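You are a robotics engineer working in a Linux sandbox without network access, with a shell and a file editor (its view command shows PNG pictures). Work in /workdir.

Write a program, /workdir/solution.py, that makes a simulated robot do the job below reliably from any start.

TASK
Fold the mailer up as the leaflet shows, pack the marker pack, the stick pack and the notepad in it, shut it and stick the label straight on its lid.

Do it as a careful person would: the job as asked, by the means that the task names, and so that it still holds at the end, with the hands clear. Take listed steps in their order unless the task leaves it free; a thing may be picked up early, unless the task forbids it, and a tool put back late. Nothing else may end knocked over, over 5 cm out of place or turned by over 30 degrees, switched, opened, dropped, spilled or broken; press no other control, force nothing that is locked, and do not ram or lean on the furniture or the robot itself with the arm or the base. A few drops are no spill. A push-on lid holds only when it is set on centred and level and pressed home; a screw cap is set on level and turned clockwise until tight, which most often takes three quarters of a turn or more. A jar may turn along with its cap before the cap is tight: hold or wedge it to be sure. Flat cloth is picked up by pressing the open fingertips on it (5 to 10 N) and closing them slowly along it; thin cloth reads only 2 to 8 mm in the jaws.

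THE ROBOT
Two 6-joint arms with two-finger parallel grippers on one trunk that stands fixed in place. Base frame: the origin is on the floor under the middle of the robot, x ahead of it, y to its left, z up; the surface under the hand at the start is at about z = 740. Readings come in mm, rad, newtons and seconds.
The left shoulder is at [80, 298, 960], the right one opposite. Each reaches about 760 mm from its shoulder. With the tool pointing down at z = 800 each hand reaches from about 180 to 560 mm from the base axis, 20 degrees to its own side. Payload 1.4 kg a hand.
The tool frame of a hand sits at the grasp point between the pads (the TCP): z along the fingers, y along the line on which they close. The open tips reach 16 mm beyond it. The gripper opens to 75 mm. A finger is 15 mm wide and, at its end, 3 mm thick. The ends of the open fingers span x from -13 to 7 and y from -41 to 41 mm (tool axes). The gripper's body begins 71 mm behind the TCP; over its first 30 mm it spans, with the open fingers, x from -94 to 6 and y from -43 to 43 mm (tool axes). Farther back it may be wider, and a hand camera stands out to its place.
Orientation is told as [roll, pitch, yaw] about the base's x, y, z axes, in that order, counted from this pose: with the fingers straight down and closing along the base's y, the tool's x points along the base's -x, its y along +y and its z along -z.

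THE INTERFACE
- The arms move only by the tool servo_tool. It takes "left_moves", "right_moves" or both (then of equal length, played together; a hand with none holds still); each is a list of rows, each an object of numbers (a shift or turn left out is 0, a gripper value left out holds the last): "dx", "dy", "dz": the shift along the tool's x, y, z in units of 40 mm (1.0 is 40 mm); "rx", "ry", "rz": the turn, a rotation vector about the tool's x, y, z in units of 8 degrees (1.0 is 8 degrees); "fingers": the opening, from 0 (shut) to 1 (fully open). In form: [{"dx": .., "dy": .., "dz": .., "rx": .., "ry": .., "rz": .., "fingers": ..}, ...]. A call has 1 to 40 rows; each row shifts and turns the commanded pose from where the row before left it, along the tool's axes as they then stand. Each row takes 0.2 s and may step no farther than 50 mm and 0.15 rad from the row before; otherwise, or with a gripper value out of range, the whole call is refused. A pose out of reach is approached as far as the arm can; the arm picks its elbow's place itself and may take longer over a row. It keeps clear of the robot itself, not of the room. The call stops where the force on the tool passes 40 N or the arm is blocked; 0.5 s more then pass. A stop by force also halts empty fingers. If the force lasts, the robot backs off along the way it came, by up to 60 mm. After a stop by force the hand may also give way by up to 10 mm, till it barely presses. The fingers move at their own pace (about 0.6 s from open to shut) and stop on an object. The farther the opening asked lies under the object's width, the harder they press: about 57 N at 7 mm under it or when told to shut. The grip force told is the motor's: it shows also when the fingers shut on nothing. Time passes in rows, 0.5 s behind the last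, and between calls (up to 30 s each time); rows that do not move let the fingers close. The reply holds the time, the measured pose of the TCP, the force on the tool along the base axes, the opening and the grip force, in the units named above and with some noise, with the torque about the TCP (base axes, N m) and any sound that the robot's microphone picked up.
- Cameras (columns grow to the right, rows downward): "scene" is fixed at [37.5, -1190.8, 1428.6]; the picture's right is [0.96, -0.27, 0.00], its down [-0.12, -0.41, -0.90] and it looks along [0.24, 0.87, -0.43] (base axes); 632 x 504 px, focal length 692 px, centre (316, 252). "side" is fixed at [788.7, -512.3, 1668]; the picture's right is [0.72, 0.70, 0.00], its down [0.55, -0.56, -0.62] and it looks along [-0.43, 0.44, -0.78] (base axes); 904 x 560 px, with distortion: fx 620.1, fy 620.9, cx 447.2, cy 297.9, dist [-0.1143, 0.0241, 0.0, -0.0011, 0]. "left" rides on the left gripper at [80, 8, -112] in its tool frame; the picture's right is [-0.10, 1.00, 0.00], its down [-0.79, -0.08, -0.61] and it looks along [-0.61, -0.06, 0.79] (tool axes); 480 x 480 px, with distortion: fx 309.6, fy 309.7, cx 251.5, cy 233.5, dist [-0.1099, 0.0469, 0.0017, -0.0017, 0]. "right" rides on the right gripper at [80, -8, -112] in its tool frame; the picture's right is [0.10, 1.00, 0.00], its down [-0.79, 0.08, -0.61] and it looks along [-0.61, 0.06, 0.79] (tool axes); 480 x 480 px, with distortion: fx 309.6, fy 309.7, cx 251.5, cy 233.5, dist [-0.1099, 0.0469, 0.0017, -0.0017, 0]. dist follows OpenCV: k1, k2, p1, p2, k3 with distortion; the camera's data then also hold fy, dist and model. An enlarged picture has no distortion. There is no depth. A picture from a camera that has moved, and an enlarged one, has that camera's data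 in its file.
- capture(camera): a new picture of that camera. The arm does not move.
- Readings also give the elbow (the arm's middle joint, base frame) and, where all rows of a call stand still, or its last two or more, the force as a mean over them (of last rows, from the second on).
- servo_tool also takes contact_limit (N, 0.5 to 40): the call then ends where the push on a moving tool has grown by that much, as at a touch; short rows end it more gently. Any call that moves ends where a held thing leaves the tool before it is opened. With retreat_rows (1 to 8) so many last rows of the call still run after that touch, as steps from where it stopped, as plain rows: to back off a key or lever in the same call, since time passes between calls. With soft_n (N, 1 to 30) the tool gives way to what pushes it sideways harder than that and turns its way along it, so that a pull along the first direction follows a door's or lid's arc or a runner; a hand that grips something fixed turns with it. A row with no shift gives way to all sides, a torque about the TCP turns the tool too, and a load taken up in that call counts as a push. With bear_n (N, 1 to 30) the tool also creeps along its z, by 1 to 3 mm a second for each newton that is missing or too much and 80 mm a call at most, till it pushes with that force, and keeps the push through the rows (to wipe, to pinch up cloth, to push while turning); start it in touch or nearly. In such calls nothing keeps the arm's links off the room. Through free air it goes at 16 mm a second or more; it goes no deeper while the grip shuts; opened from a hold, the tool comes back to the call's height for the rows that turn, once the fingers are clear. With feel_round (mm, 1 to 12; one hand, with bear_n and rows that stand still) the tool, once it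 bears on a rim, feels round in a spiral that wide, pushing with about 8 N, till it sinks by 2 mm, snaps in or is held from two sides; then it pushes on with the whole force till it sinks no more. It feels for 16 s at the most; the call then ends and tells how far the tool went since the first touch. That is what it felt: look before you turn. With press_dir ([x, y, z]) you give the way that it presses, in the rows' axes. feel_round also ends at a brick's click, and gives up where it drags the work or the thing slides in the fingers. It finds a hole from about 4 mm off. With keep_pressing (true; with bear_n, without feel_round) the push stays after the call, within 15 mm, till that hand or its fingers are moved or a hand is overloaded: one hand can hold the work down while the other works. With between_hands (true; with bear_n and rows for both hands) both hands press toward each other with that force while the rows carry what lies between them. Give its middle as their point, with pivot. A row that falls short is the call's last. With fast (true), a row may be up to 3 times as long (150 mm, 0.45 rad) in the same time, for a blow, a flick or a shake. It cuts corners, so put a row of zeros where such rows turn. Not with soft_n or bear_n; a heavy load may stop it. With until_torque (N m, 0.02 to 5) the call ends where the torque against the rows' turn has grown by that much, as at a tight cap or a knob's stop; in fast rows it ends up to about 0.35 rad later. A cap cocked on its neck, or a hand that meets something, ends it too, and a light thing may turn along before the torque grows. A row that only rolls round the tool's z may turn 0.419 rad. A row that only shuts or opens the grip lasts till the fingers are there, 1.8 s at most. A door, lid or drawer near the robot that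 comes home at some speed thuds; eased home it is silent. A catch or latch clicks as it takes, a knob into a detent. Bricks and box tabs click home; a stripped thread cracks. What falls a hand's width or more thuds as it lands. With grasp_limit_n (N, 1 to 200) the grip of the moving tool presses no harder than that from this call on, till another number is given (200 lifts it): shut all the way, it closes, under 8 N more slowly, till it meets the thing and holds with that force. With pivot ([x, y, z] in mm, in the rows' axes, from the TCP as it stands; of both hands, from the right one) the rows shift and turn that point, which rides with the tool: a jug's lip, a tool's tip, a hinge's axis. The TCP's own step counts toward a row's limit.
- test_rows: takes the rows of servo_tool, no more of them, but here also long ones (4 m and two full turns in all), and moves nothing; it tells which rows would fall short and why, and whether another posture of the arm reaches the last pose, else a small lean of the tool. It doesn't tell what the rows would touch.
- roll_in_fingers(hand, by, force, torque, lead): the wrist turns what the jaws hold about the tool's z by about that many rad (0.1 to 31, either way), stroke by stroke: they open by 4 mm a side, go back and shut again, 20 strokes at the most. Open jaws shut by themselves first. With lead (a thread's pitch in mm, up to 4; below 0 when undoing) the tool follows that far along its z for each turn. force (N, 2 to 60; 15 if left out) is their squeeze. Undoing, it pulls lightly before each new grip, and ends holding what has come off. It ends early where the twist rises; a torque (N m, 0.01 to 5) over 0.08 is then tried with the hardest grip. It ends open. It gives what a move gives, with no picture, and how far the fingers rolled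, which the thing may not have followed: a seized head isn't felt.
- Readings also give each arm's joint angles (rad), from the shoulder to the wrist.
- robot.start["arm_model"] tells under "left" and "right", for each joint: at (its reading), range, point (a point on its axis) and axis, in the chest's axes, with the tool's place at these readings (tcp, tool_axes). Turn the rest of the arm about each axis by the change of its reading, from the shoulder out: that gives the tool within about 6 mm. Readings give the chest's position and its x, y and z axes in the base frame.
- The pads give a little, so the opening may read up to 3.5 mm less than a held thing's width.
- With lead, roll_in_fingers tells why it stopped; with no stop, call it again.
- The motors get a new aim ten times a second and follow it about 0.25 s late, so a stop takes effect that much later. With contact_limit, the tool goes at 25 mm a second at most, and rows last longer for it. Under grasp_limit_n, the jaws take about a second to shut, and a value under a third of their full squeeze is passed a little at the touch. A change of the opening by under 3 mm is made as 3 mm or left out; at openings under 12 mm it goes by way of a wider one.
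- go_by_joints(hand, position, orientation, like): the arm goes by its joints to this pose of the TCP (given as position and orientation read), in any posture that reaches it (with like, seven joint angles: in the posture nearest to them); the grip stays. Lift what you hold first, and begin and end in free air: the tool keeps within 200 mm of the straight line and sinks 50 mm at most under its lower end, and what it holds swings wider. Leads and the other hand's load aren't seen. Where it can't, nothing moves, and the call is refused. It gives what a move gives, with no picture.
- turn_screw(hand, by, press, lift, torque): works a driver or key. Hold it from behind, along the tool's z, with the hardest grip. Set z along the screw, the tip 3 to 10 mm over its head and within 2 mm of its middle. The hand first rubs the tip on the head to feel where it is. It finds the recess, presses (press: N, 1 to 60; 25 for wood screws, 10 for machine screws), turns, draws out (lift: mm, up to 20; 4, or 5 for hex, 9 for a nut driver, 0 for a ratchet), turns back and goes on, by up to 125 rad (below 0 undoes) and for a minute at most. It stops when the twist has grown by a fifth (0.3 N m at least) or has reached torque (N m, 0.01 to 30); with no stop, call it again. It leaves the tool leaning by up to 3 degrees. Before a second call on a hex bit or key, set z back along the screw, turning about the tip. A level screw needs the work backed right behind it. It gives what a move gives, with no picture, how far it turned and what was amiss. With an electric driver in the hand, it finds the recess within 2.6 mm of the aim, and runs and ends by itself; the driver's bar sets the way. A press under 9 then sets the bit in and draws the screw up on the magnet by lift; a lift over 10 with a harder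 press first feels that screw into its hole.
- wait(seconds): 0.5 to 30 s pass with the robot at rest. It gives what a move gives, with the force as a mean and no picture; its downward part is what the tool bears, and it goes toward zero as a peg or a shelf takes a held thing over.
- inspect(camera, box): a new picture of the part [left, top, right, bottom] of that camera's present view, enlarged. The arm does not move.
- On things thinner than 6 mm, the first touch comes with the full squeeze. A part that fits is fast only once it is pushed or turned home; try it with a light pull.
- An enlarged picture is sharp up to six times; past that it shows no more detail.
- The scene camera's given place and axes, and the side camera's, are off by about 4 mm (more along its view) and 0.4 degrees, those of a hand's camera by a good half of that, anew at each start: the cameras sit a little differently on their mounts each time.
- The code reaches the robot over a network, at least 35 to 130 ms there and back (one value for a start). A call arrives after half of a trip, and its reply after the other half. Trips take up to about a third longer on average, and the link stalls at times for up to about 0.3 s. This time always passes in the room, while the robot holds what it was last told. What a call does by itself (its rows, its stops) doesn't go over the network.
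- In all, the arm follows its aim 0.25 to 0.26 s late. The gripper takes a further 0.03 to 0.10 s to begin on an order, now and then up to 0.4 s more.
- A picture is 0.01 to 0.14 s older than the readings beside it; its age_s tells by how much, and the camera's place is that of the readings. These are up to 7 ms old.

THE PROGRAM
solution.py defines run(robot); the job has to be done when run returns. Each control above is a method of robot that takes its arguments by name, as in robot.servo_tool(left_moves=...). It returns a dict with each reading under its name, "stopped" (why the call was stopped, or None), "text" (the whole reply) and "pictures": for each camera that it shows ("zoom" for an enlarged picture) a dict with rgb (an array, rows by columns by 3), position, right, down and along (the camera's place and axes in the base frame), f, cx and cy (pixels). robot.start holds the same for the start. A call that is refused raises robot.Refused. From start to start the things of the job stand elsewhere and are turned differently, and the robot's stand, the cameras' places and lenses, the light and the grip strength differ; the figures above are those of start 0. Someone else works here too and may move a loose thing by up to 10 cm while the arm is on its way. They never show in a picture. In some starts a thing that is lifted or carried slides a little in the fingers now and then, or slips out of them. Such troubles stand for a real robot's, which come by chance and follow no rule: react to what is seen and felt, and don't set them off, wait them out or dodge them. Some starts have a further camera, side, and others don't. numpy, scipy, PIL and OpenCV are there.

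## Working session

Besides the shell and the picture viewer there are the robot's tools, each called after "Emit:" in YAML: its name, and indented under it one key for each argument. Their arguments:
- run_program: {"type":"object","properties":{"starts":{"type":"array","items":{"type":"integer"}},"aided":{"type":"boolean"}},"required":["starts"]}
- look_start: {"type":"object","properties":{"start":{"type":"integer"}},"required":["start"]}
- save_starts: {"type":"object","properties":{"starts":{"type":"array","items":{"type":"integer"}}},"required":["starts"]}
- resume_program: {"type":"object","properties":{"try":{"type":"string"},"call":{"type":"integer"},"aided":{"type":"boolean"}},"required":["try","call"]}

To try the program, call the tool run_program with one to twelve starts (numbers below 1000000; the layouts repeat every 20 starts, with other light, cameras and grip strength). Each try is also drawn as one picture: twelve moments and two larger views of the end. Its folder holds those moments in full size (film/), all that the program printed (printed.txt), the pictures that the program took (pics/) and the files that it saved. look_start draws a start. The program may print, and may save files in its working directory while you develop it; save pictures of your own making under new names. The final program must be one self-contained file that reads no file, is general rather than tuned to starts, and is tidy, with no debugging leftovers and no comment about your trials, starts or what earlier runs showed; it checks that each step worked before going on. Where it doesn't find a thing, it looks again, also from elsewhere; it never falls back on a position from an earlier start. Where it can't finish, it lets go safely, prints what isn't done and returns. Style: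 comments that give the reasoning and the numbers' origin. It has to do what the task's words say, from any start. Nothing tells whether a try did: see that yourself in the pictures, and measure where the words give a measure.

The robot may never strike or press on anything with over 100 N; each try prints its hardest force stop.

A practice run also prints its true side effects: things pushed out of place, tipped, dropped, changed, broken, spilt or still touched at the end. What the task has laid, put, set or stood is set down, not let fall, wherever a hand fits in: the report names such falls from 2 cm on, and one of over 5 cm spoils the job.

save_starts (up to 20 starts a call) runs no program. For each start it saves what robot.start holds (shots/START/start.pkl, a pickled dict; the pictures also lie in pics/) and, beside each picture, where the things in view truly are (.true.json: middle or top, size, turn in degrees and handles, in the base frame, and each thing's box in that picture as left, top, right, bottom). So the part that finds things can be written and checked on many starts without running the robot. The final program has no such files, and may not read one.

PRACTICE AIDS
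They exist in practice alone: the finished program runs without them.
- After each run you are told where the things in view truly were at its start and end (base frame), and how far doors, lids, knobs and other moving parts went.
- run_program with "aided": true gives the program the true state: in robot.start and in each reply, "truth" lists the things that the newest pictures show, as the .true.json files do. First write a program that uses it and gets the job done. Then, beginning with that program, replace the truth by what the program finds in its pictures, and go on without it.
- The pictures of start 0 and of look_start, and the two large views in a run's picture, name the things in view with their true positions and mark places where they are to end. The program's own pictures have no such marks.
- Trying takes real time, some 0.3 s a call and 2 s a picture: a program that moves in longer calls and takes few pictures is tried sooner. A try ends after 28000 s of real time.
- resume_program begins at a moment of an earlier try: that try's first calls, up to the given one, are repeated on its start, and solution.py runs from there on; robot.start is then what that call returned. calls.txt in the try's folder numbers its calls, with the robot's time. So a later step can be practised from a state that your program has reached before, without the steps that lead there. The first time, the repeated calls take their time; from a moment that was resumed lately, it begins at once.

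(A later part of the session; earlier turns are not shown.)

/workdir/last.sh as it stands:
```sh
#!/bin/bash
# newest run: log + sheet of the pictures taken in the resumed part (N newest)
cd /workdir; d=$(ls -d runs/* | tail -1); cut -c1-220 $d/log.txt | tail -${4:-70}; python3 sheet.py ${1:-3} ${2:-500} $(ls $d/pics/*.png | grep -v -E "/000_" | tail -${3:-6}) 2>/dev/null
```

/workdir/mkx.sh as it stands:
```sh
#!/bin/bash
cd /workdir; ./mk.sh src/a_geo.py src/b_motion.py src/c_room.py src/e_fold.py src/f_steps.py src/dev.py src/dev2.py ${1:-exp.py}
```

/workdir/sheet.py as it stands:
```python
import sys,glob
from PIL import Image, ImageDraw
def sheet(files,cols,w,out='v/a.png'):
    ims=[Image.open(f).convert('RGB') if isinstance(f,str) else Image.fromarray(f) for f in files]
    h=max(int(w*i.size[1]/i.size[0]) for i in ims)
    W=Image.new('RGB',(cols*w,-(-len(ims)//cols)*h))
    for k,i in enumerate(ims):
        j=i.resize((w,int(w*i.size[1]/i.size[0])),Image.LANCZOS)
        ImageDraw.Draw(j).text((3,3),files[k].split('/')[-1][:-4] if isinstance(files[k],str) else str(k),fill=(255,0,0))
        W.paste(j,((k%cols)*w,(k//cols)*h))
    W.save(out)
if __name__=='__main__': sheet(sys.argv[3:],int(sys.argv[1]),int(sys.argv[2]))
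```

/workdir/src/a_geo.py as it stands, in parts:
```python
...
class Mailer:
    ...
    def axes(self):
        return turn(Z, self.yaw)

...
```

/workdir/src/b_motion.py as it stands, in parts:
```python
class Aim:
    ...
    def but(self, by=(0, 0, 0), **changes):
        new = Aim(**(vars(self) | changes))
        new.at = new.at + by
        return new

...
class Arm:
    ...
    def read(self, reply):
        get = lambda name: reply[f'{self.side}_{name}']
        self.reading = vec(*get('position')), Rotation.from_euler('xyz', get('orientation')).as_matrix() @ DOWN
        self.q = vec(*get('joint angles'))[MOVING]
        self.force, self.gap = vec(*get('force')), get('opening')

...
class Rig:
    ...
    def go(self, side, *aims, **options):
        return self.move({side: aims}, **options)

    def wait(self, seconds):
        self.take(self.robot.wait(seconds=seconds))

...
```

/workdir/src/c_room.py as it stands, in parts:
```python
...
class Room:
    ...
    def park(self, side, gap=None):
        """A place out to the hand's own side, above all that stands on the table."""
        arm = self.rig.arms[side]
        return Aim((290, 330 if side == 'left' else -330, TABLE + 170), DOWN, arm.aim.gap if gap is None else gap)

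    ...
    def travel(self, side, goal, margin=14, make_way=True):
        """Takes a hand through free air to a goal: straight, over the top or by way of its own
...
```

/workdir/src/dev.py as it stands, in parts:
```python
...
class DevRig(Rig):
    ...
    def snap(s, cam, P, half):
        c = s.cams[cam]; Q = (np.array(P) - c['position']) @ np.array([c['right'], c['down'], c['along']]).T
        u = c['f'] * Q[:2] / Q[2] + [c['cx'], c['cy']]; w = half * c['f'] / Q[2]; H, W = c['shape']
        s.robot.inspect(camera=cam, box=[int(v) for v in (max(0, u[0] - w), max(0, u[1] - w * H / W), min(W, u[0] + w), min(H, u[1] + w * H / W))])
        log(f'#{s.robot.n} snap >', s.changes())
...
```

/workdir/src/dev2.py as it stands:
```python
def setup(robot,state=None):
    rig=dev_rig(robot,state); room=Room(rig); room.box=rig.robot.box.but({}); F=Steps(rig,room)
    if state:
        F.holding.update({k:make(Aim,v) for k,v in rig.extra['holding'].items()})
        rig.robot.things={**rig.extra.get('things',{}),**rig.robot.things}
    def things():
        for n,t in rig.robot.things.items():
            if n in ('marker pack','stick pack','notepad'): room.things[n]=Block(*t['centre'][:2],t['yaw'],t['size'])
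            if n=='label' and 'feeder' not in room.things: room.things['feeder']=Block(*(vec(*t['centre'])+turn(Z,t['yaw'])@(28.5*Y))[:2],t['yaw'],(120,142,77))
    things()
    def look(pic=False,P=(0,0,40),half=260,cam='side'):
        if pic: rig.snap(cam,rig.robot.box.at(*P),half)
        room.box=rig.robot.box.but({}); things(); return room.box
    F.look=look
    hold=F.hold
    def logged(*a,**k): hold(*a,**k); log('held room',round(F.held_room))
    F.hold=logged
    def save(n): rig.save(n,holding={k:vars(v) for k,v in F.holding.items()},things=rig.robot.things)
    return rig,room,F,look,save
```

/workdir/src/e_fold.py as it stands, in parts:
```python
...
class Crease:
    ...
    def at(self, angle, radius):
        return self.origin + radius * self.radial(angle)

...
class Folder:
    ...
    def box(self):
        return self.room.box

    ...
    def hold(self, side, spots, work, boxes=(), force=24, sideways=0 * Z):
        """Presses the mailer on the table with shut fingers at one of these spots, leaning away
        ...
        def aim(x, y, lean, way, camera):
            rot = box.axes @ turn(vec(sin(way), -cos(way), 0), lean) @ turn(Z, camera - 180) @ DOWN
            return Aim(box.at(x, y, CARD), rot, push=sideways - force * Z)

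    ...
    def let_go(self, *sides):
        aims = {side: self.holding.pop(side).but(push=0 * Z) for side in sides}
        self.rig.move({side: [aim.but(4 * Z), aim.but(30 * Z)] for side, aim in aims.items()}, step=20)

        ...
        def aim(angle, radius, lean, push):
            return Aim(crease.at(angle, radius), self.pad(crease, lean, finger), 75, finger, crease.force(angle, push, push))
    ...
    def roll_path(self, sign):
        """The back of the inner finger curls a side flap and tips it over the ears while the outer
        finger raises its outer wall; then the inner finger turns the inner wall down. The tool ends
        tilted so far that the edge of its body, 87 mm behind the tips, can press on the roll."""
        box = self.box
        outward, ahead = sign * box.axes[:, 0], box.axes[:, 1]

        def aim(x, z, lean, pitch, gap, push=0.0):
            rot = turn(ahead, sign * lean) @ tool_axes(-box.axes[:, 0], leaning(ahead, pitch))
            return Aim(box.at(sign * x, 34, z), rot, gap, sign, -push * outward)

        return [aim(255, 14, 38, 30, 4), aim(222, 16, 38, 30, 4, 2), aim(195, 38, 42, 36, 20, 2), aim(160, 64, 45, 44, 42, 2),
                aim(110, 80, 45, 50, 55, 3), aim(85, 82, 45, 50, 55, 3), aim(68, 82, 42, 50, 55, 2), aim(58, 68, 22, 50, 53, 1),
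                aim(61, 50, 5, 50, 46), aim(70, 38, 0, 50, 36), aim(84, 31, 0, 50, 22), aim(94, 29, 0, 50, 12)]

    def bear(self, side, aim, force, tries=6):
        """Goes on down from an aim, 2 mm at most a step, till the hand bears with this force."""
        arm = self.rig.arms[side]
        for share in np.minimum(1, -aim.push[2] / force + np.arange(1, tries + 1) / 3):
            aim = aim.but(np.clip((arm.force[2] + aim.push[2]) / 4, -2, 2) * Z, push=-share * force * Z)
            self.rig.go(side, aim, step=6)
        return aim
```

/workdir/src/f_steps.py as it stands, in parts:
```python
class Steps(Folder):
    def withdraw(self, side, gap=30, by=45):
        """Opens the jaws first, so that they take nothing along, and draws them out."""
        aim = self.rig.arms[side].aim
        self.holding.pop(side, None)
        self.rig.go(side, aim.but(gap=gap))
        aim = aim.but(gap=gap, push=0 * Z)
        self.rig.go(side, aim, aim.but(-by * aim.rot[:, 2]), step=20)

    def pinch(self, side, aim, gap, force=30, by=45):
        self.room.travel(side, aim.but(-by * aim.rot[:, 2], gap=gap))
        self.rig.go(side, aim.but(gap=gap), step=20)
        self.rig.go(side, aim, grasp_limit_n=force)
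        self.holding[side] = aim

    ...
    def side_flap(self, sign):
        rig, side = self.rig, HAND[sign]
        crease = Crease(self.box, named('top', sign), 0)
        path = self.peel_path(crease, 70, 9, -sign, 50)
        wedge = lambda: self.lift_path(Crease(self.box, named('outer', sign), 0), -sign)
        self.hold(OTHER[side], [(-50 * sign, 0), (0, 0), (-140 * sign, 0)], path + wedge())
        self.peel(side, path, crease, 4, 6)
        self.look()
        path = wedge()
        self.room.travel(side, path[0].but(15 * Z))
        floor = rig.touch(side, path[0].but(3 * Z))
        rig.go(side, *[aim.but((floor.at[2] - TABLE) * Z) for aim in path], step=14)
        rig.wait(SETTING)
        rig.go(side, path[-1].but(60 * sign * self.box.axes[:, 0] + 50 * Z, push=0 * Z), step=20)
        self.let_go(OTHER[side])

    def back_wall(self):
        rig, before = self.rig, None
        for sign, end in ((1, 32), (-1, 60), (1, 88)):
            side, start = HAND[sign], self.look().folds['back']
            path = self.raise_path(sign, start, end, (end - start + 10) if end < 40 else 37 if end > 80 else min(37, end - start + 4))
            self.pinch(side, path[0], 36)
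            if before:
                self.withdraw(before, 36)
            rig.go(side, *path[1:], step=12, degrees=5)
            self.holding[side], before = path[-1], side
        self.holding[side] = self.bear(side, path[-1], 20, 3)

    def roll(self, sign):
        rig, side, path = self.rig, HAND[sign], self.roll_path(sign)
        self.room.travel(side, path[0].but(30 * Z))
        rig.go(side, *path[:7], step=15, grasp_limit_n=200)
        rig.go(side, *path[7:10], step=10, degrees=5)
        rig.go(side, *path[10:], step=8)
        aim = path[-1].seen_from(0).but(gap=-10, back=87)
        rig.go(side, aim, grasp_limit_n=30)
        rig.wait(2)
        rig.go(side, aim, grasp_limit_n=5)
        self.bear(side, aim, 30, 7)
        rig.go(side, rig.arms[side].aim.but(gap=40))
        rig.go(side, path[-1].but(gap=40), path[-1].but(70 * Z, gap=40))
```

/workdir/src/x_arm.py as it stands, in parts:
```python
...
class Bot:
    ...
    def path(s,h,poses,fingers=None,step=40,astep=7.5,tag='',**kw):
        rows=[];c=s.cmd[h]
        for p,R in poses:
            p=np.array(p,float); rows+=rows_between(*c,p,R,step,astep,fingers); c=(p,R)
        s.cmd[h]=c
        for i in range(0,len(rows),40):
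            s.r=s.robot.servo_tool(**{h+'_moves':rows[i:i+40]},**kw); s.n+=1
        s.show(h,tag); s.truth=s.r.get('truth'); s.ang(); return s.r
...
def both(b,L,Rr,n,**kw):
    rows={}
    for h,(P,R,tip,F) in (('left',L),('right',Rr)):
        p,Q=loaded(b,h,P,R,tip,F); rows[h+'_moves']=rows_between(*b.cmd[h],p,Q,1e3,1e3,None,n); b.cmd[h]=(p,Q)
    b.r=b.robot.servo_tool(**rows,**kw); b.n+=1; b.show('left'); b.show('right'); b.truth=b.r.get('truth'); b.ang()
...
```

```bash
cd /workdir && d=$(ls -d runs/* | tail -1); grep -v -E "> $" $d/log.txt | cut -c1-170
```

```text
#71  l(-142,30,28) e(-2,0,0) F(0,-1,2) o0    > at=(392,58,-91,0) front=88 frontE+=92 backE+=1 frontE-=88 backE-=1
held room 25
#75  r(173,91,21) e(2,1,1) F(2,-6,1) o75    > wing+=1
#80 touch right -0.5
#83  r(150,91,26) e(-3,1,-2) F(6,1,-2) o75 l(-142,29,1) e(-2,-1,-1) F(0,-1,22) o0    > backE+=25
#85  r(183,90,14) e(1,0,-2) F(-4,7,-1) o75 l(-142,29,1) e(-2,-1,-1) F(1,0,22) o0    > backE+=10
#86  r(56,90,22) e(-4,0,0) F(4,-5,2) o55    > backE+=158
#88  r(98,92,85) e(-3,2,-2) F(0,0,-2) o75    > backE+=95
held room 25
#94  l(-174,88,23) e(-3,-2,3) F(-1,-4,1) o75    > wing-=1
#100 touch left -0.1
#103  l(-147,91,27) e(7,1,-1) F(-4,1,-1) o75 r(140,27,2) e(0,-3,-2) F(1,-1,25) o0    > backE-=26
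#105  l(-178,91,16) e(4,1,0) F(-1,0,1) o75 r(140,26,2) e(0,-4,-2) F(2,-1,24) o0    > backE-=10
#106  l(-58,89,22) e(2,-1,0) F(-1,-3,3) o55    > backE-=159
#108  l(-100,92,89) e(1,2,1) F(0,0,-2) o74    > backE-=95
=== saved d at call 110: [392,58,-91] front=88 frontE+=92 backE+=95 frontE-=88 backE-=95
held room 25
#120 touch right -1.0
#123  r(212,1,49) e(-2,1,-3) F(7,0,2) o75 l(-142,-2,0) e(-2,-2,-2) F(-3,2,22) o0    > top+=17 inner+=32
#125  r(261,2,27) e(0,2,-4) F(1,-3,1) o75 l(-143,-2,0) e(-3,-2,-2) F(0,0,21) o0    > top+=4 inner+=15
#129 touch right 2.7
#130  r(117,0,92) e(1,0,-2) F(6,-5,1) o75    > outer+=50 top+=21 inner+=60
#132  r(179,0,138) e(3,0,-3) F(-2,3,-1) o75    > outer+=24 top+=8 inner+=32
#134  r(139,1,24) e(-1,2,-4) F(3,-3,1) o50    > at=(393,58,-91,0) outer+=19
#135  r(139,2,3) e(-1,3,3) F(1,-2,17) o27    > outer+=0
#136  r(131,1,0) e(-8,3,-3) F(-3,0,23) o6    > at=(393,57,-91,0) backE+=94
#137  r(127,1,0) e(-10,2,-3) F(-3,1,25) o0    > at=(393,55,-91,0)
held room 18
#143 touch left -0.1
#146  l(-208,1,53) e(9,2,0) F(-6,3,3) o75 r(126,3,1) e(-11,4,-2) F(2,-2,24) o0    > top-=17 inner-=37
#148  l(-261,0,30) e(3,1,-2) F(0,0,1) o75 r(128,2,0) e(-9,3,-3) F(-3,1,24) o0    > top-=4 inner-=18
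#154 touch left -1.3
#155  l(-117,0,89) e(-1,0,-1) F(-3,-4,2) o75    > outer-=59 top-=19 inner-=48
#157  l(-177,-1,140) e(-1,-1,0) F(0,0,-2) o75    > outer-=30 top-=8 inner-=25
#158  r(134,1,32) e(-1,1,0) F(-2,2,-2) o0    > at=(392,53,-91,0) outer+=7
=== saved e at call 159: [392,53,-91] front=88 frontE+=92 backE+=94 outer+=7 top+=8 inner+=32 frontE-=88 backE-=95 outer-=30 top-=8 inner-=25
#162  r(99,109,24) e(-4,4,-3) F(-3,3,2) o2    > at=(390,54,-89,0) backE+=91
#163  r(96,96,41) e(-2,-4,-5) F(-1,3,2) o2    > at=(387,49,-89,0) back=26 backE+=93 outer+=8
#164  l(-96,84,86) e(3,4,0) F(-3,-5,1) o52    > backE-=94 outer-=29
#166  l(-98,86,38) e(-1,2,-3) F(2,5,4) o2    > at=(387,50,-88,0) backE+=92 backE-=90
#167  r(100,95,43) e(-1,-2,-4) F(-1,1,1) o36    > at=(388,50,-88,0)
#169  l(-95,70,45) e(-1,-5,1) F(-1,-2,12) o3    > at=(385,51,-87,0) back=51
#170  r(97,62,86) e(-2,6,-2) F(2,-5,0) o36    > back=50
#172  r(98,57,39) e(-3,3,-4) F(2,0,1) o3    > at=(387,53,-87,0) backE+=90 wing+=0
#173  l(-94,74,47) e(-3,-3,2) F(0,1,0) o36    > at=(384,53,-86,0)
#174  l(-91,50,79) e(1,-1,-1) F(2,3,-2) o36    > at=(384,53,-85,0)
#175  r(97,37,27) e(-3,-5,-3) F(-2,0,6) o3    > at=(381,49,-83,0) backE+=94
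#176  r(96,36,26) e(-4,-5,-4) F(0,-1,6) o2    > at=(382,49,-83,0)
=== saved f at call 179: [382,49,-83] front=88 back=50 frontE+=92 backE+=94 outer+=8 top+=8 inner+=32 frontE-=88 backE-=90 outer-=29 top-=8 inner-=25 wing-=1
#180  l(-253,33,44) e(2,-1,0) F(0,0,3) o5    > back=86
#181  l(-100,60,82) e(-11,11,0) F(-14,-3,2) o54    > at=(380,23,-77,0) back=88 backE+=104 backE-=105 outer-=91 top-=19 wing-=-6
#182  l(-78,58,70) e(17,28,32) F(-4,-8,22) o36    > at=(389,24,-83,0) backE+=100 frontE-=116 backE-=95 outer-=86 top-=74 inner-=38 wing-=-1
#183  l(-91,46,40) e(17,9,11) F(3,-1,3) o12    > at=(385,34,-81,0) backE+=99 frontE-=90 backE-=90 outer-=90 top-=66 inner-=111
#184  l(-97,46,39) e(15,9,10) F(7,2,6) o10    > at=(385,36,-81,0) top-=68 inner-=112
#187  l(-98,44,37) e(13,7,7) F(8,3,3) o10    > at=(385,37,-81,0) backE+=98
#188  l(-100,40,34) e(11,5,5) F(3,-5,22) o10    > at=(384,38,-82,0) top-=69 inner-=111
#189  l(-100,39,32) e(11,3,3) F(4,2,20) o9    > top-=70 inner-=110
#192  l(-101,38,29) e(9,3,2) F(3,-7,29) o9    > top-=71
#193  l(-101,38,29) e(9,3,2) F(3,-7,28) o9    > inner-=109
#194  l(-99,30,20) e(12,-6,-7) F(3,-1,21) o39   heard: click, click > back=87 top-=87 inner-=92
#195  l(-95,37,103) e(8,3,4) F(0,0,-1) o40    > at=(385,40,-82,1) backE+=97 top-=85 inner-=95
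=== saved g at call 196: [385,40,-82 t1] front=88 back=87 frontE+=92 backE+=97 outer+=8 top+=8 inner+=32 frontE-=90 backE-=90 outer-=90 top-=85 inner-=95 wing-=-1
```

```bash
cd /workdir && python3 - <<'E'
s=open('/workdir/src/f_steps.py').read()
s=s.replace("[(-50 * sign, 0), (0, 0), (-140 * sign, 0)]","[(-30 * sign, 0)]")
s=s.replace("self.rig.go(side, aim.but(gap=gap))\n        aim = aim.but(gap=gap, push=0 * Z)","self.rig.go(side, aim.but(gap=gap), grasp_limit_n=200)\n        aim = aim.but(gap=gap, push=0 * Z)")
s=s.replace("        rig, before = self.rig, None\n","        rig, before, heading = self.rig, None, self.box.axes\n")
s=s.replace("            self.pinch(side, path[0], 36)\n","            path = [aim.but(rot=heading @ self.box.axes.T @ aim.rot) for aim in path]\n            self.pinch(side, path[0], 36)\n")
open('/workdir/src/f_steps.py','w').write(s)
E
cat > exp.py <<'E'
def run(robot):
    rig,room,F,look,save=setup(robot,'049_start19/state_d'); T=rig.robot.box; L,R='left','right'
    for sg in (1,-1): F.side_flap(sg); look()
    look(True); save('e')
    F.back_wall(); look(True); look(True,cam='scene'); save('f')
    p=F.roll_path(-1); room.travel(L,p[0].but(30*Z))
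    for k,a in enumerate(p[:9]):
        rig.go(L,a,step=15)
        if k in (1,2,3,4,5,7): look(True,(-130,0,70),170)
E
./mkx.sh
```

```text
built
```

Emit:
resume_program:
  try: "049_start19"
  call: 110
  aided: true

```text
start 19: the program ran to its end; ended at 379 s after 86 calls; force stops 0; side effects: wj mailer back is still touched; wj mailer right back ear is still touched; wj mailer left inner is still touched; wj mailer lid is still touched; picture: runs/050_start19/film.png
truly, at the start (base frame, mm): mailer middle [441.0, 41.0, 741.0], turned -94.0 degrees; marker pack middle [404.0, 420.0, 750.0], turned 45.0 degrees; mailer inside top [445.0, 41.0, 743.0], turned -94.0 degrees; stick pack middle [544.0, 448.0, 750.0], turned 0.0 degrees; notepad middle [583.0, 337.0, 749.0], turned 23.0 degrees; label middle [503.0, -336.0, 815.0], turned -74.0 degrees; mailer right front ear middle [337.0, -81.0, 741.0], turned to -0.0 degrees (shut 90.0, open 0.0); mailer front wall middle [345.0, 48.0, 741.0], turned to 0.0 degrees (shut 90.0, open 0.0); mailer right outer wall middle [432.0, -95.0, 741.0], turned to 0.0 degrees (shut 90.0, open 0.0); mailer right wall top middle [429.0, -131.0, 741.0], turned to 0.0 degrees (shut 90.0, open 0.0); mailer right inner wall middle [427.0, -166.0, 741.0], turned to 0.0 degrees (shut 90.0, open 0.0); mailer left front ear middle [355.0, 176.0, 741.0], turned to -0.0 degrees (shut 90.0, open 0.0); mailer right back ear middle [527.0, -94.0, 741.0], turned to 0.0 degrees (shut 90.0, open 0.0); mailer back wall middle [538.0, 34.0, 741.0], turned to -0.0 degrees (shut 90.0, open 0.0); mailer left outer wall middle [451.0, 177.0, 741.0], turned to 0.0 degrees (shut 90.0, open 0.0); mailer left wall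 top middle [453.0, 212.0, 741.0], turned to 0.0 degrees (shut 90.0, open 0.0)
truly, at the end (base frame, mm): mailer middle [363.0, 57.0, 742.0], turned -89.0 degrees; marker pack middle [404.0, 420.0, 750.0], turned 45.0 degrees; mailer inside top [367.0, 58.0, 743.0], turned -89.0 degrees; stick pack middle [544.0, 448.0, 750.0], turned 0.0 degrees; notepad middle [583.0, 337.0, 749.0], turned 23.0 degrees; label middle [503.0, -336.0, 815.0], turned -74.0 degrees; mailer right back ear middle [405.0, -40.0, 777.0], turned to 92.6 degrees (shut 90.0, open 0.0); mailer left back ear middle [401.0, 158.0, 777.0], turned to 90.4 degrees (shut 90.0, open 0.0); mailer left inner wall middle [361.0, 136.0, 794.0], turned to 117.9 degrees (shut 90.0, open 0.0); mailer left wall top middle [360.0, 162.0, 810.0], turned to 10.7 degrees (shut 90.0, open 0.0); mailer left outer wall middle [360.0, 162.0, 774.0], turned to 88.1 degrees (shut 90.0, open 0.0); mailer right outer wall middle [366.0, -76.0, 754.0], turned to 23.2 degrees (shut 90.0, open 0.0); mailer left front ear middle [324.0, 156.0, 774.0], turned to 90.9 degrees (shut 90.0, open 0.0); mailer right wall top middle [367.0, -109.0, 769.0], turned to 7.6 degrees (shut 90.0, open 0.0); mailer right front ear middle [329.0, -42.0, 774.0], turned to 92.0 degrees (shut 90.0, open 0.0); mailer back wall middle [432.0, 59.0, 774.0], turned to 81.1 degrees (shut 90.0, open 0.0)
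truly, parts that move: mailer right front ear turns from 90 (shut) to 0 (open) degrees: -0 at the start, -0 to 92 on the way, 92 at the end; mailer front wall turns from 90 (shut) to 0 (open) degrees: 0 at the start, 0 to 88.2 on the way, 88.2 at the end; mailer right outer wall turns from 90 (shut) to 0 (open) degrees: 0 at the start, -0.1 to 49.5 on the way, 23.2 at the end; mailer right wall top turns from 90 (shut) to 0 (open) degrees: 0 at the start, 0 to 19.5 on the way, 7.6 at the end; mailer right inner wall turns from 90 (shut) to 0 (open) degrees: 0 at the start, 0 to 60.3 on the way, 32.7 at the end; mailer left front ear turns from 90 (shut) to 0 (open) degrees: -0 at the start, -0 to 90.9 on the way, 90.9 at the end; mailer right back ear turns from 90 (shut) to 0 (open) degrees: 0 at the start, 0 to 159.1 on the way, 92.6 at the end; mailer back wall turns from 90 (shut) to 0 (open) degrees: -0 at the start, -0 to 81.5 on the way, 81.1 at the end
```

```bash
cd /workdir && d=$(ls -d runs/* | tail -1); grep -v -E "> $" $d/log.txt | cut -c1-170; ./last.sh 4 440 8 0
```

```text
#111  l(-31,1,25) e(-1,1,-3) F(-1,-2,2) o18    > at=(392,58,-91,0) front=88 frontE+=92 backE+=95 wing+=1 frontE-=88 backE-=95 wing-=1
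#112  l(-34,-2,3) e(-2,-1,3) F(-5,-3,17) o0    > at=(393,56,-91,0)
held room 22
#119 touch right -0.9
#122  r(209,0,50) e(-3,1,-2) F(4,0,1) o75 l(-34,-5,2) e(-2,-4,-2) F(-3,1,24) o0    > top+=18 inner+=35
#124  r(260,2,29) e(1,3,-1) F(0,-1,2) o75 l(-36,-7,0) e(-4,-6,-3) F(-2,0,25) o0    > top+=6 inner+=23
#128 touch right 2.7
#129  r(118,0,94) e(2,0,0) F(4,-4,1) o75    > outer+=50 top+=20 inner+=60
#131  r(178,-1,137) e(2,-1,-3) F(-1,0,-1) o75    > outer+=24 top+=8 inner+=33
#135  r(32,-2,8) e(0,-2,8) F(5,1,18) o15    > at=(393,58,-91,0)
#136  r(42,-3,1) e(7,-3,-2) F(4,0,28) o0    > at=(393,61,-91,0) backE+=94 outer+=23
held room 22
#143 touch left -0.5
#145  l(-232,-3,0) e(1,1,0) F(-10,-6,2) o75 r(41,-1,3) e(6,-1,-3) F(5,2,25) o0    > at=(393,61,-92,0)
#146  l(-205,-3,54) e(4,0,1) F(-7,1,5) o75 r(40,-1,3) e(5,-1,-3) F(6,0,25) o0    > top-=12 inner-=46
#148  l(-252,-2,30) e(4,2,-1) F(0,0,2) o75 r(42,-1,2) e(7,-2,-4) F(2,1,25) o0    > top-=0 inner-=26
#154 touch left -1.2
#155  l(-117,1,90) e(-1,1,0) F(-3,-3,1) o75    > outer-=47 top-=13 inner-=72
#157  l(-178,3,141) e(-2,0,0) F(0,0,-1) o75    > at=(393,61,-91,0) top-=1 inner-=41
=== saved e at call 159: [393,61,-91] front=88 frontE+=92 backE+=94 outer+=23 top+=8 inner+=33 frontE-=88 backE-=95 outer-=47 inner-=41
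#162  r(99,112,24) e(0,5,-4) F(-3,5,4) o2    > at=(391,59,-90,0) backE+=92
#163  r(97,98,42) e(0,-4,-4) F(-2,2,3) o2    > at=(388,57,-90,0) back=26 backE+=93
#164  l(-99,79,84) e(0,0,-2) F(1,2,2) o36    > outer-=22
#166  l(-99,83,38) e(0,1,-3) F(-1,-1,1) o2    > at=(388,58,-90,0) backE+=92 backE-=90 inner-=40
#167  r(101,94,41) e(1,-5,-5) F(-1,2,0) o36    > at=(389,58,-89,0) backE-=89
#169  l(-97,68,45) e(-1,-6,1) F(0,-1,10) o3    > at=(385,59,-89,0)
#170  r(103,91,48) e(2,-2,-35) F(-2,4,-1) o36  IK82  > at=(385,60,-89,0) back=48 wing+=-8
#171  r(97,75,22) e(-3,2,-20) F(0,-1,5) o36  IK64  > at=(383,57,-87,0) back=41 wing+=-7 backE-=88
#172  r(100,74,21) e(0,0,-21) F(0,1,6) o3  IK64  > at=(384,59,-88,1) back=39 backE+=85 wing+=-6
#173  l(-95,70,46) e(-1,0,1) F(0,0,1) o36    > at=(387,62,-90,2) back=38 wing+=-5
#175  r(98,58,23) e(-2,-8,-7) F(-2,3,0) o2  IK44  > at=(362,58,-88,1) back=80 backE+=92 wing+=-2
#176  r(99,58,19) e(0,-9,-10) F(-1,0,6) o2    > at=(363,58,-89,0) back=81
#179 snap > back=82
=== saved f at call 180: [363,58,-89] front=88 back=82 frontE+=92 backE+=92 outer+=23 top+=8 inner+=33 wing+=-2 frontE-=88 backE-=88 outer-=22 inner-=40
#181  l(-256,34,43) e(-1,0,-1) F(1,-1,2) o4    > back=81 outer-=19 top-=0 inner-=36
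#185  l(-188,26,38) e(7,-8,0) F(-1,2,-4) o20    > outer-=22
#187  l(-158,29,62) e(2,-5,-2) F(-2,-1,2) o42    > outer-=45 top-=4 inner-=48
#188 snap > inner-=47
#189  l(-107,27,79) e(3,-7,-1) F(-1,1,3) o55    > frontE-=90 backE-=89 outer-=89 top-=2 inner-=41
#191  l(-79,35,93) e(6,1,11) F(-1,0,-3) o55    > backE-=90 outer-=90 top-=7 inner-=58
#193  l(-64,37,90) e(4,3,8) F(-3,-1,2) o55    > frontE-=91 top-=9 inner-=69
#194  l(-54,38,76) e(4,4,8) F(0,0,-1) o52    > top-=12 inner-=89
#196  l(-60,39,54) e(2,5,4) F(-2,-1,2) o46    > at=(363,57,-89,0) backE+=93 outer-=88 top-=11 inner-=118
```

View /workdir/v/a.png

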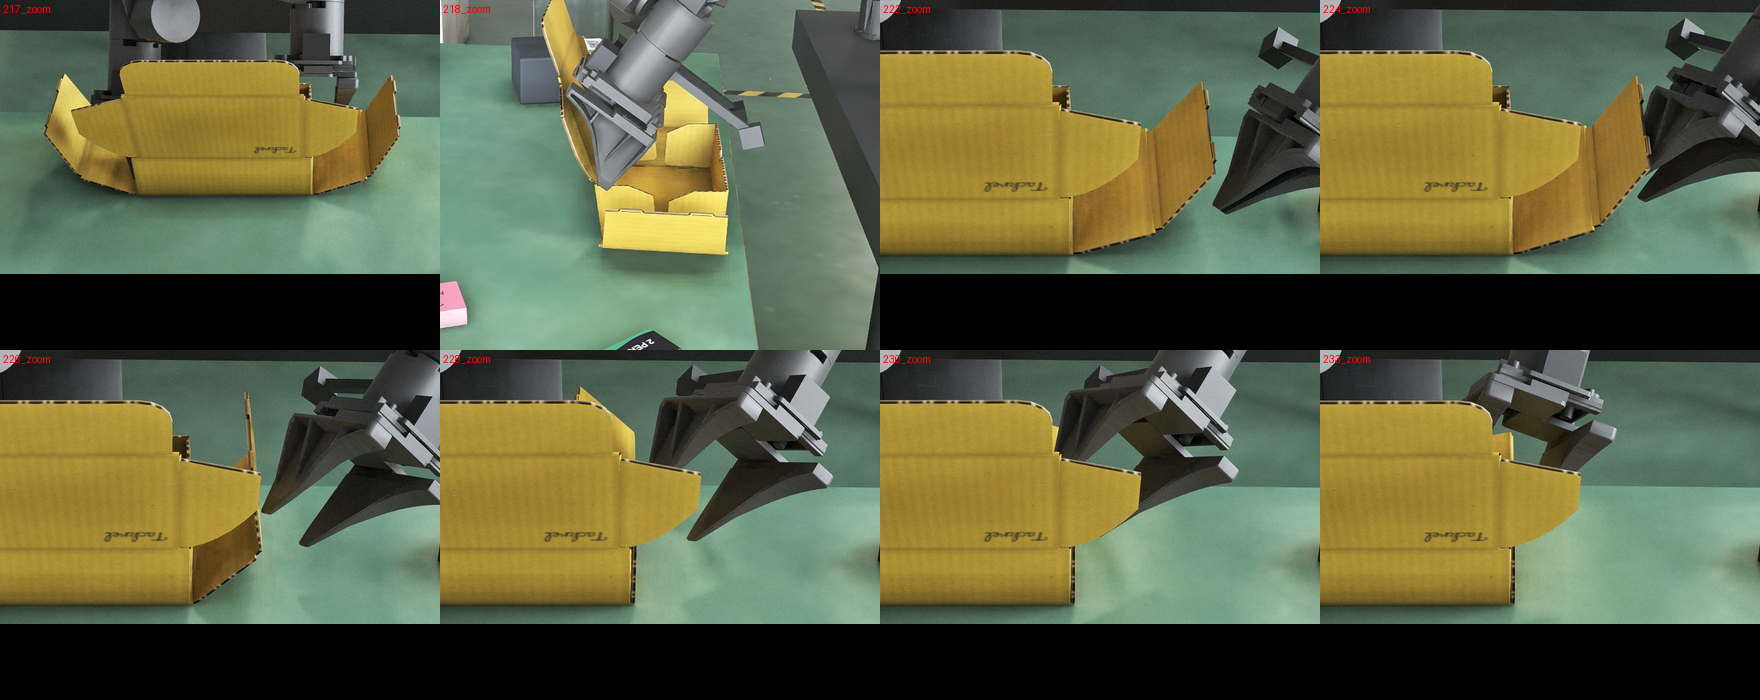

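```bash
cd /workdir && cat > exp.py <<'E'
def run(robot):
    rig,room,F,look,save=setup(robot,'049_start19/state_f'); T=rig.robot.box; L,R='left','right'
    p=F.roll_path(-1); room.travel(L,p[0].but(30*Z))
    for k,a in enumerate(p[:7]):
        rig.go(L,a,step=15)
        if k in (3,4,5): look(True,(-130,40,90),130,cam='scene'); look(True,(-130,40,90),130)
E
./mkx.sh
```

```text
built
```

Emit:
resume_program:
  try: "049_start19"
  call: 179
  aided: true

```text
start 19: the program ran to its end; ended at 373 s after 14 calls; force stops 0; side effects: wj mailer right back ear is still touched; wj mailer left side is still touched; wj mailer left inner is still touched; wj mailer lid is still touched; picture: runs/051_start19/film.png
truly, at the start (base frame, mm): mailer middle [441.0, 41.0, 741.0], turned -94.0 degrees; marker pack middle [404.0, 420.0, 750.0], turned 45.0 degrees; mailer inside top [445.0, 41.0, 743.0], turned -94.0 degrees; stick pack middle [544.0, 448.0, 750.0], turned 0.0 degrees; notepad middle [583.0, 337.0, 749.0], turned 23.0 degrees; label middle [503.0, -336.0, 815.0], turned -74.0 degrees; mailer right front ear middle [337.0, -81.0, 741.0], turned to -0.0 degrees (shut 90.0, open 0.0); mailer front wall middle [345.0, 48.0, 741.0], turned to 0.0 degrees (shut 90.0, open 0.0); mailer right outer wall middle [432.0, -95.0, 741.0], turned to 0.0 degrees (shut 90.0, open 0.0); mailer right wall top middle [429.0, -131.0, 741.0], turned to 0.0 degrees (shut 90.0, open 0.0); mailer right inner wall middle [427.0, -166.0, 741.0], turned to 0.0 degrees (shut 90.0, open 0.0); mailer left front ear middle [355.0, 176.0, 741.0], turned to -0.0 degrees (shut 90.0, open 0.0); mailer right back ear middle [527.0, -94.0, 741.0], turned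 to 0.0 degrees (shut 90.0, open 0.0); mailer back wall middle [538.0, 34.0, 741.0], turned to -0.0 degrees (shut 90.0, open 0.0); mailer left outer wall middle [451.0, 177.0, 741.0], turned to 0.0 degrees (shut 90.0, open 0.0); mailer left wall top middle [453.0, 212.0, 741.0], turned to 0.0 degrees (shut 90.0, open 0.0)
truly, at the end (base frame, mm): mailer middle [382.0, 49.0, 742.0], turned -83.0 degrees; marker pack middle [404.0, 420.0, 750.0], turned 45.0 degrees; mailer inside top [386.0, 50.0, 743.0], turned -83.0 degrees; stick pack middle [544.0, 448.0, 750.0], turned 0.0 degrees; notepad middle [583.0, 337.0, 749.0], turned 23.0 degrees; label middle [503.0, -336.0, 815.0], turned -74.0 degrees; mailer right back ear middle [430.0, -44.0, 774.0], turned to 94.0 degrees (shut 90.0, open 0.0); mailer left wall top middle [370.0, 150.0, 810.0], turned to 20.9 degrees (shut 90.0, open 0.0); mailer left inner wall middle [374.0, 118.0, 822.0], turned to 51.7 degrees (shut 90.0, open 0.0); mailer left back ear middle [407.0, 153.0, 774.0], turned to 90.1 degrees (shut 90.0, open 0.0); mailer left outer wall middle [370.0, 152.0, 774.0], turned to 90.4 degrees (shut 90.0, open 0.0); mailer right outer wall middle [398.0, -86.0, 746.0], turned to 7.9 degrees (shut 90.0, open 0.0); mailer right front ear middle [357.0, -53.0, 774.0], turned to 92.0 degrees (shut 90.0, open 0.0); mailer left lid wing middle [440.0, 173.0, 870.0], turned to 1.2 degrees (shut 90.0, open 0.0); mailer left front ear middle [334.0, 144.0, 774.0], turned to 90.1 degrees (shut 90.0, open 0.0); mailer right wall top middle [402.0, -121.0, 751.0], turned to 7.6 degrees (shut 90.0, open 0.0)
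truly, parts that move: mailer right front ear turns from 90 (shut) to 0 (open) degrees: -0 at the start, -0 to 92 on the way, 92 at the end; mailer front wall turns from 90 (shut) to 0 (open) degrees: 0 at the start, 0 to 88.2 on the way, 88.1 at the end; mailer right outer wall turns from 90 (shut) to 0 (open) degrees: 0 at the start, -0.1 to 50.3 on the way, 7.9 at the end; mailer right wall top turns from 90 (shut) to 0 (open) degrees: 0 at the start, 0 to 20.6 on the way, 7.6 at the end; mailer right inner wall turns from 90 (shut) to 0 (open) degrees: 0 at the start, 0 to 60.5 on the way, 32.1 at the end; mailer left front ear turns from 90 (shut) to 0 (open) degrees: -0 at the start, -0 to 90.1 on the way, 90.1 at the end; mailer right back ear turns from 90 (shut) to 0 (open) degrees: 0 at the start, 0 to 94.7 on the way, 94 at the end; mailer back wall turns from 90 (shut) to 0 (open) degrees: -0 at the start, -0 to 86.6 on the way, 86.6 at the end
```

```bash
cd /workdir && d=$(ls -d runs/* | tail -1); cat $d/log.txt | cut -c1-170; ./last.sh 3 560 6 0
```

```text
#180  l(-253,33,44) e(2,-1,0) F(1,-2,2) o5    > at=(382,49,-83,0) front=88 back=86 frontE+=92 backE+=94 outer+=8 top+=8 inner+=32 frontE-=88 backE-=90 outer-=29 top-=8 in
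#181  l(-252,30,13) e(3,-4,-1) F(0,-1,2) o5    > back=87
#182  l(-215,30,18) e(7,-4,2) F(-1,2,-3) o5    > 
#183  l(-190,29,37) e(5,-5,-1) F(0,1,-4) o20    > 
#184  l(-156,28,60) e(4,-6,-4) F(-2,0,3) o42    > outer-=48
#185 snap > 
#186 snap > 
#187  l(-105,28,79) e(5,-6,-1) F(-2,0,2) o55    > frontE-=90 outer-=90 top-=9
#188 snap > 
#189 snap > 
#190  l(-77,37,94) e(8,3,12) F(-2,-1,-1) o55    > top-=18 inner-=45
#191 snap > 
#192 snap > 
#193  l(-64,40,94) e(4,6,12) F(-5,-2,2) o55    > top-=21 inner-=52
```

View /workdir/v/a.png

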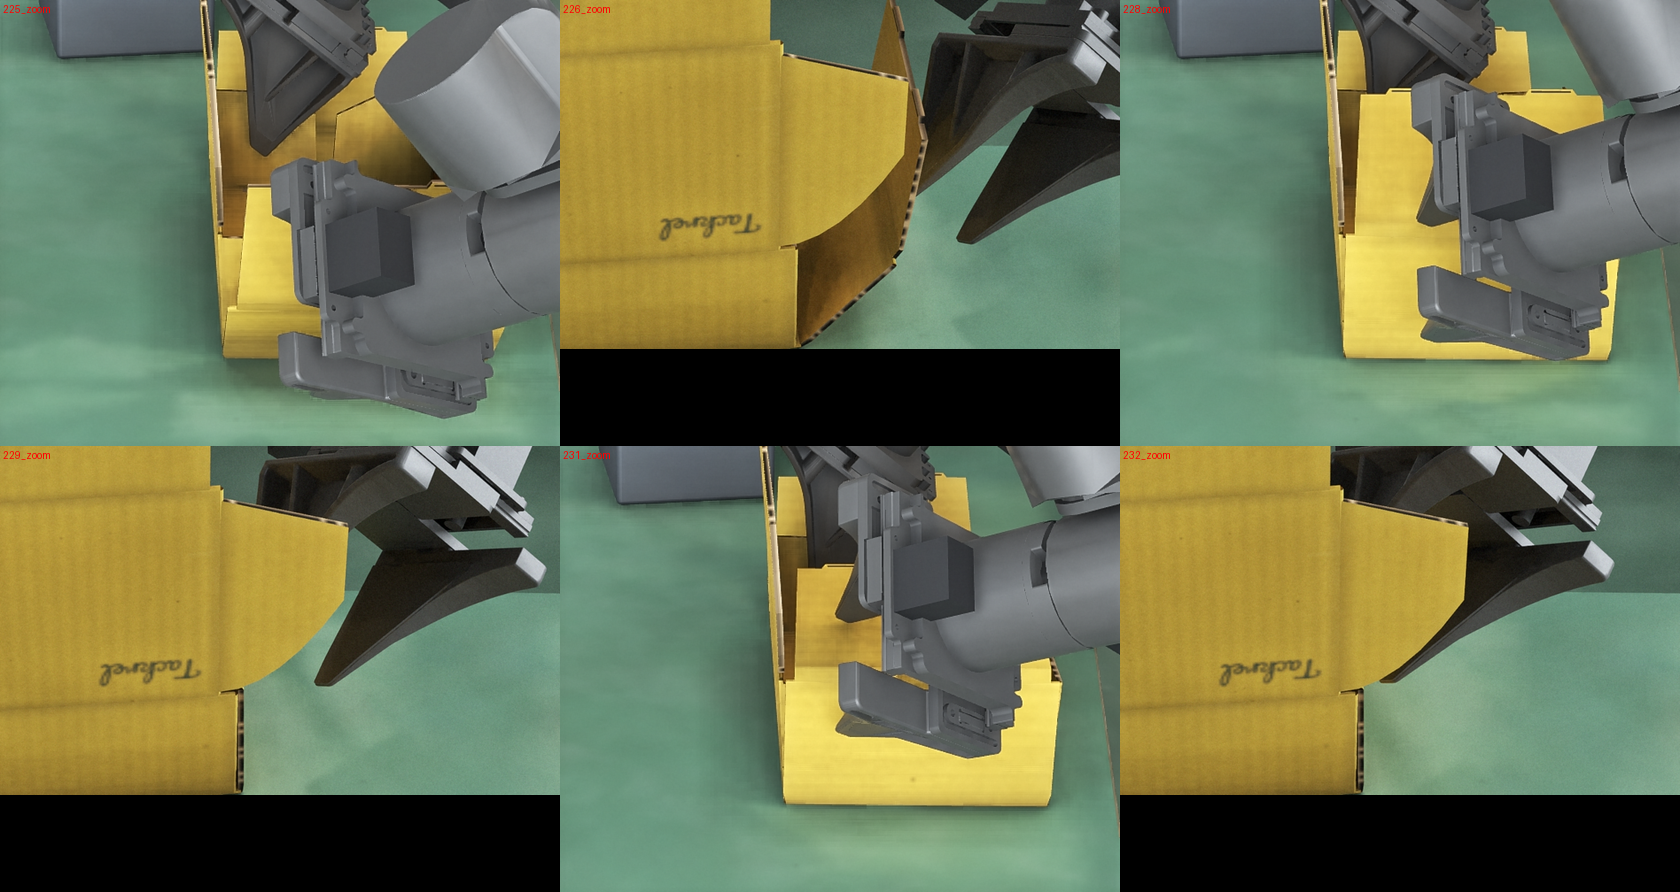

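```bash
cd /workdir && python3 - <<'E'
s=open('/workdir/src/e_fold.py').read()
a=s.index("        return [aim(255, 14"); b=s.index("    def bear")
s=s[:a]+'''        return [aim(245, 34, 45, 40, 10), aim(212, 42, 45, 40, 10, 1), aim(180, 66, 45, 42, 20, 1), aim(149, 90, 45, 46, 36, 1),
                aim(108, 101, 45, 50, 46, 1), aim(78, 98, 45, 50, 52, 2), aim(62, 85, 40, 50, 60, 2), aim(57, 66, 22, 50, 54, 1),
                aim(61, 50, 5, 50, 46), aim(70, 38, 0, 50, 36), aim(84, 31, 0, 50, 22), aim(94, 29, 0, 50, 13)]

'''+s[b:]
open('/workdir/src/e_fold.py','w').write(s)
s=open('/workdir/src/f_steps.py').read()
s=s.replace("""        rig.wait(2)
        rig.go(side, aim, grasp_limit_n=5)
        self.bear(side, aim, 30, 7)
        rig.go(side, rig.arms[side].aim.but(gap=40))
""","""        rig.wait(2)
        aim = self.bear(side, aim, 28, 4).but(gap=13)
        rig.go(side, aim, grasp_limit_n=200)
        aim = self.bear(side, aim, 28, 2)
        rig.go(side, aim.but(gap=40))
""").replace("self.room.travel(side, path[0].but(30 * Z))\n        rig.go(side, *path[:7], step=15, grasp_limit_n=200)","self.room.travel(side, path[0].but(15 * Z))\n        rig.go(side, *path[:7], step=15, grasp_limit_n=200)")
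open('/workdir/src/f_steps.py','w').write(s)
s=open('/workdir/src/dev2.py').read()
s=s.replace("    F.look=look\n","""    def both():
        for cam in ('side','scene'): rig.snap(cam,rig.robot.box.at(0,0,40),260)
        return look()
    F.look=both
""")
open('/workdir/src/dev2.py','w').write(s)
E
cat > exp.py <<'E'
def run(robot):
    rig,room,F,look,save=setup(robot,'050_start19/state_e'); T=rig.robot.box; L,R='left','right'
    F.back_wall(); F.look(); save('f')
    F.roll(-1); F.withdraw(R,24,70); room.travel(R,room.park(R)); F.look(); save('g')
    F.hold(L,[(-20,0)],F.roll_path(1),force=18)
    F.roll(1); F.let_go(L); F.look(); save('h')
E
./mkx.sh
```

```text
built
```

Emit:
resume_program:
  try: "050_start19"
  call: 159
  aided: true

```text
start 19: the program ran to its end; ended at 434 s after 69 calls; force stops 0; side effects: wj mailer right inner is still touched; picture: runs/052_start19/film.png
truly, at the start (base frame, mm): mailer middle [441.0, 41.0, 741.0], turned -94.0 degrees; marker pack middle [404.0, 420.0, 750.0], turned 45.0 degrees; mailer inside top [445.0, 41.0, 743.0], turned -94.0 degrees; stick pack middle [544.0, 448.0, 750.0], turned 0.0 degrees; notepad middle [583.0, 337.0, 749.0], turned 23.0 degrees; label middle [503.0, -336.0, 815.0], turned -74.0 degrees; mailer right front ear middle [337.0, -81.0, 741.0], turned to -0.0 degrees (shut 90.0, open 0.0); mailer front wall middle [345.0, 48.0, 741.0], turned to 0.0 degrees (shut 90.0, open 0.0); mailer right outer wall middle [432.0, -95.0, 741.0], turned to 0.0 degrees (shut 90.0, open 0.0); mailer right wall top middle [429.0, -131.0, 741.0], turned to 0.0 degrees (shut 90.0, open 0.0); mailer right inner wall middle [427.0, -166.0, 741.0], turned to 0.0 degrees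 (shut 90.0, open 0.0); mailer left front ear middle [355.0, 176.0, 741.0], turned to -0.0 degrees (shut 90.0, open 0.0); mailer right back ear middle [527.0, -94.0, 741.0], turned to 0.0 degrees (shut 90.0, open 0.0); mailer back wall middle [538.0, 34.0, 741.0], turned to -0.0 degrees (shut 90.0, open 0.0); mailer left outer wall middle [451.0, 177.0, 741.0], turned to 0.0 degrees (shut 90.0, open 0.0); mailer left wall top middle [453.0, 212.0, 741.0], turned to 0.0 degrees (shut 90.0, open 0.0)
truly, at the end (base frame, mm): mailer middle [379.0, 57.0, 741.0], turned -89.0 degrees; marker pack middle [404.0, 420.0, 750.0], turned 45.0 degrees; mailer inside top [383.0, 57.0, 743.0], turned -89.0 degrees; stick pack middle [544.0, 448.0, 750.0], turned 0.0 degrees; notepad middle [583.0, 337.0, 749.0], turned 23.0 degrees; label middle [503.0, -336.0, 815.0], turned -74.0 degrees; mailer right inner wall middle [381.0, -81.0, 830.0], turned to 42.4 degrees (shut 90.0, open 0.0); mailer front wall middle [313.0, 56.0, 774.0], turned to 88.1 degrees (shut 90.0, open 0.0); mailer left front ear middle [340.0, 157.0, 774.0], turned to 89.2 degrees (shut 90.0, open 0.0); mailer right wall top middle [381.0, -87.0, 797.0], turned to 8.8 degrees (shut 90.0, open 0.0); mailer right back ear middle [448.0, -48.0, 783.0], turned to 76.1 degrees (shut 90.0, open 0.0); mailer left inner wall middle [376.0, 173.0, 812.0], turned to 68.1 degrees (shut 90.0, open 0.0); mailer back wall middle [466.0, 59.0, 764.0], turned to 43.4 degrees (shut 90.0, open 0.0); mailer left outer wall middle [376.0, 181.0, 767.0], turned to 50.7 degrees (shut 90.0, open 0.0); mailer left back ear middle [443.0, 158.0, 784.0], turned to 90.3 degrees (shut 90.0, open 0.0); mailer right outer wall middle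 [381.0, -66.0, 768.0], turned to 53.0 degrees (shut 90.0, open 0.0)
truly, parts that move: mailer right front ear turns from 90 (shut) to 0 (open) degrees: -0 at the start, -0 to 92 on the way, 92 at the end; mailer front wall turns from 90 (shut) to 0 (open) degrees: 0 at the start, 0 to 88.2 on the way, 88.1 at the end; mailer right outer wall turns from 90 (shut) to 0 (open) degrees: 0 at the start, 0 to 90.6 on the way, 53 at the end; mailer right wall top turns from 90 (shut) to 0 (open) degrees: 0 at the start, 0 to 19.5 on the way, 8.8 at the end; mailer right inner wall turns from 90 (shut) to 0 (open) degrees: 0 at the start, 0 to 72.4 on the way, 42.4 at the end; mailer left front ear turns from 90 (shut) to 0 (open) degrees: -0 at the start, -0 to 90.2 on the way, 89.2 at the end; mailer right back ear turns from 90 (shut) to 0 (open) degrees: 0 at the start, 0 to 103.1 on the way, 76.1 at the end; mailer back wall turns from 90 (shut) to 0 (open) degrees: -0 at the start, -0 to 86.6 on the way, 43.4 at the end
```

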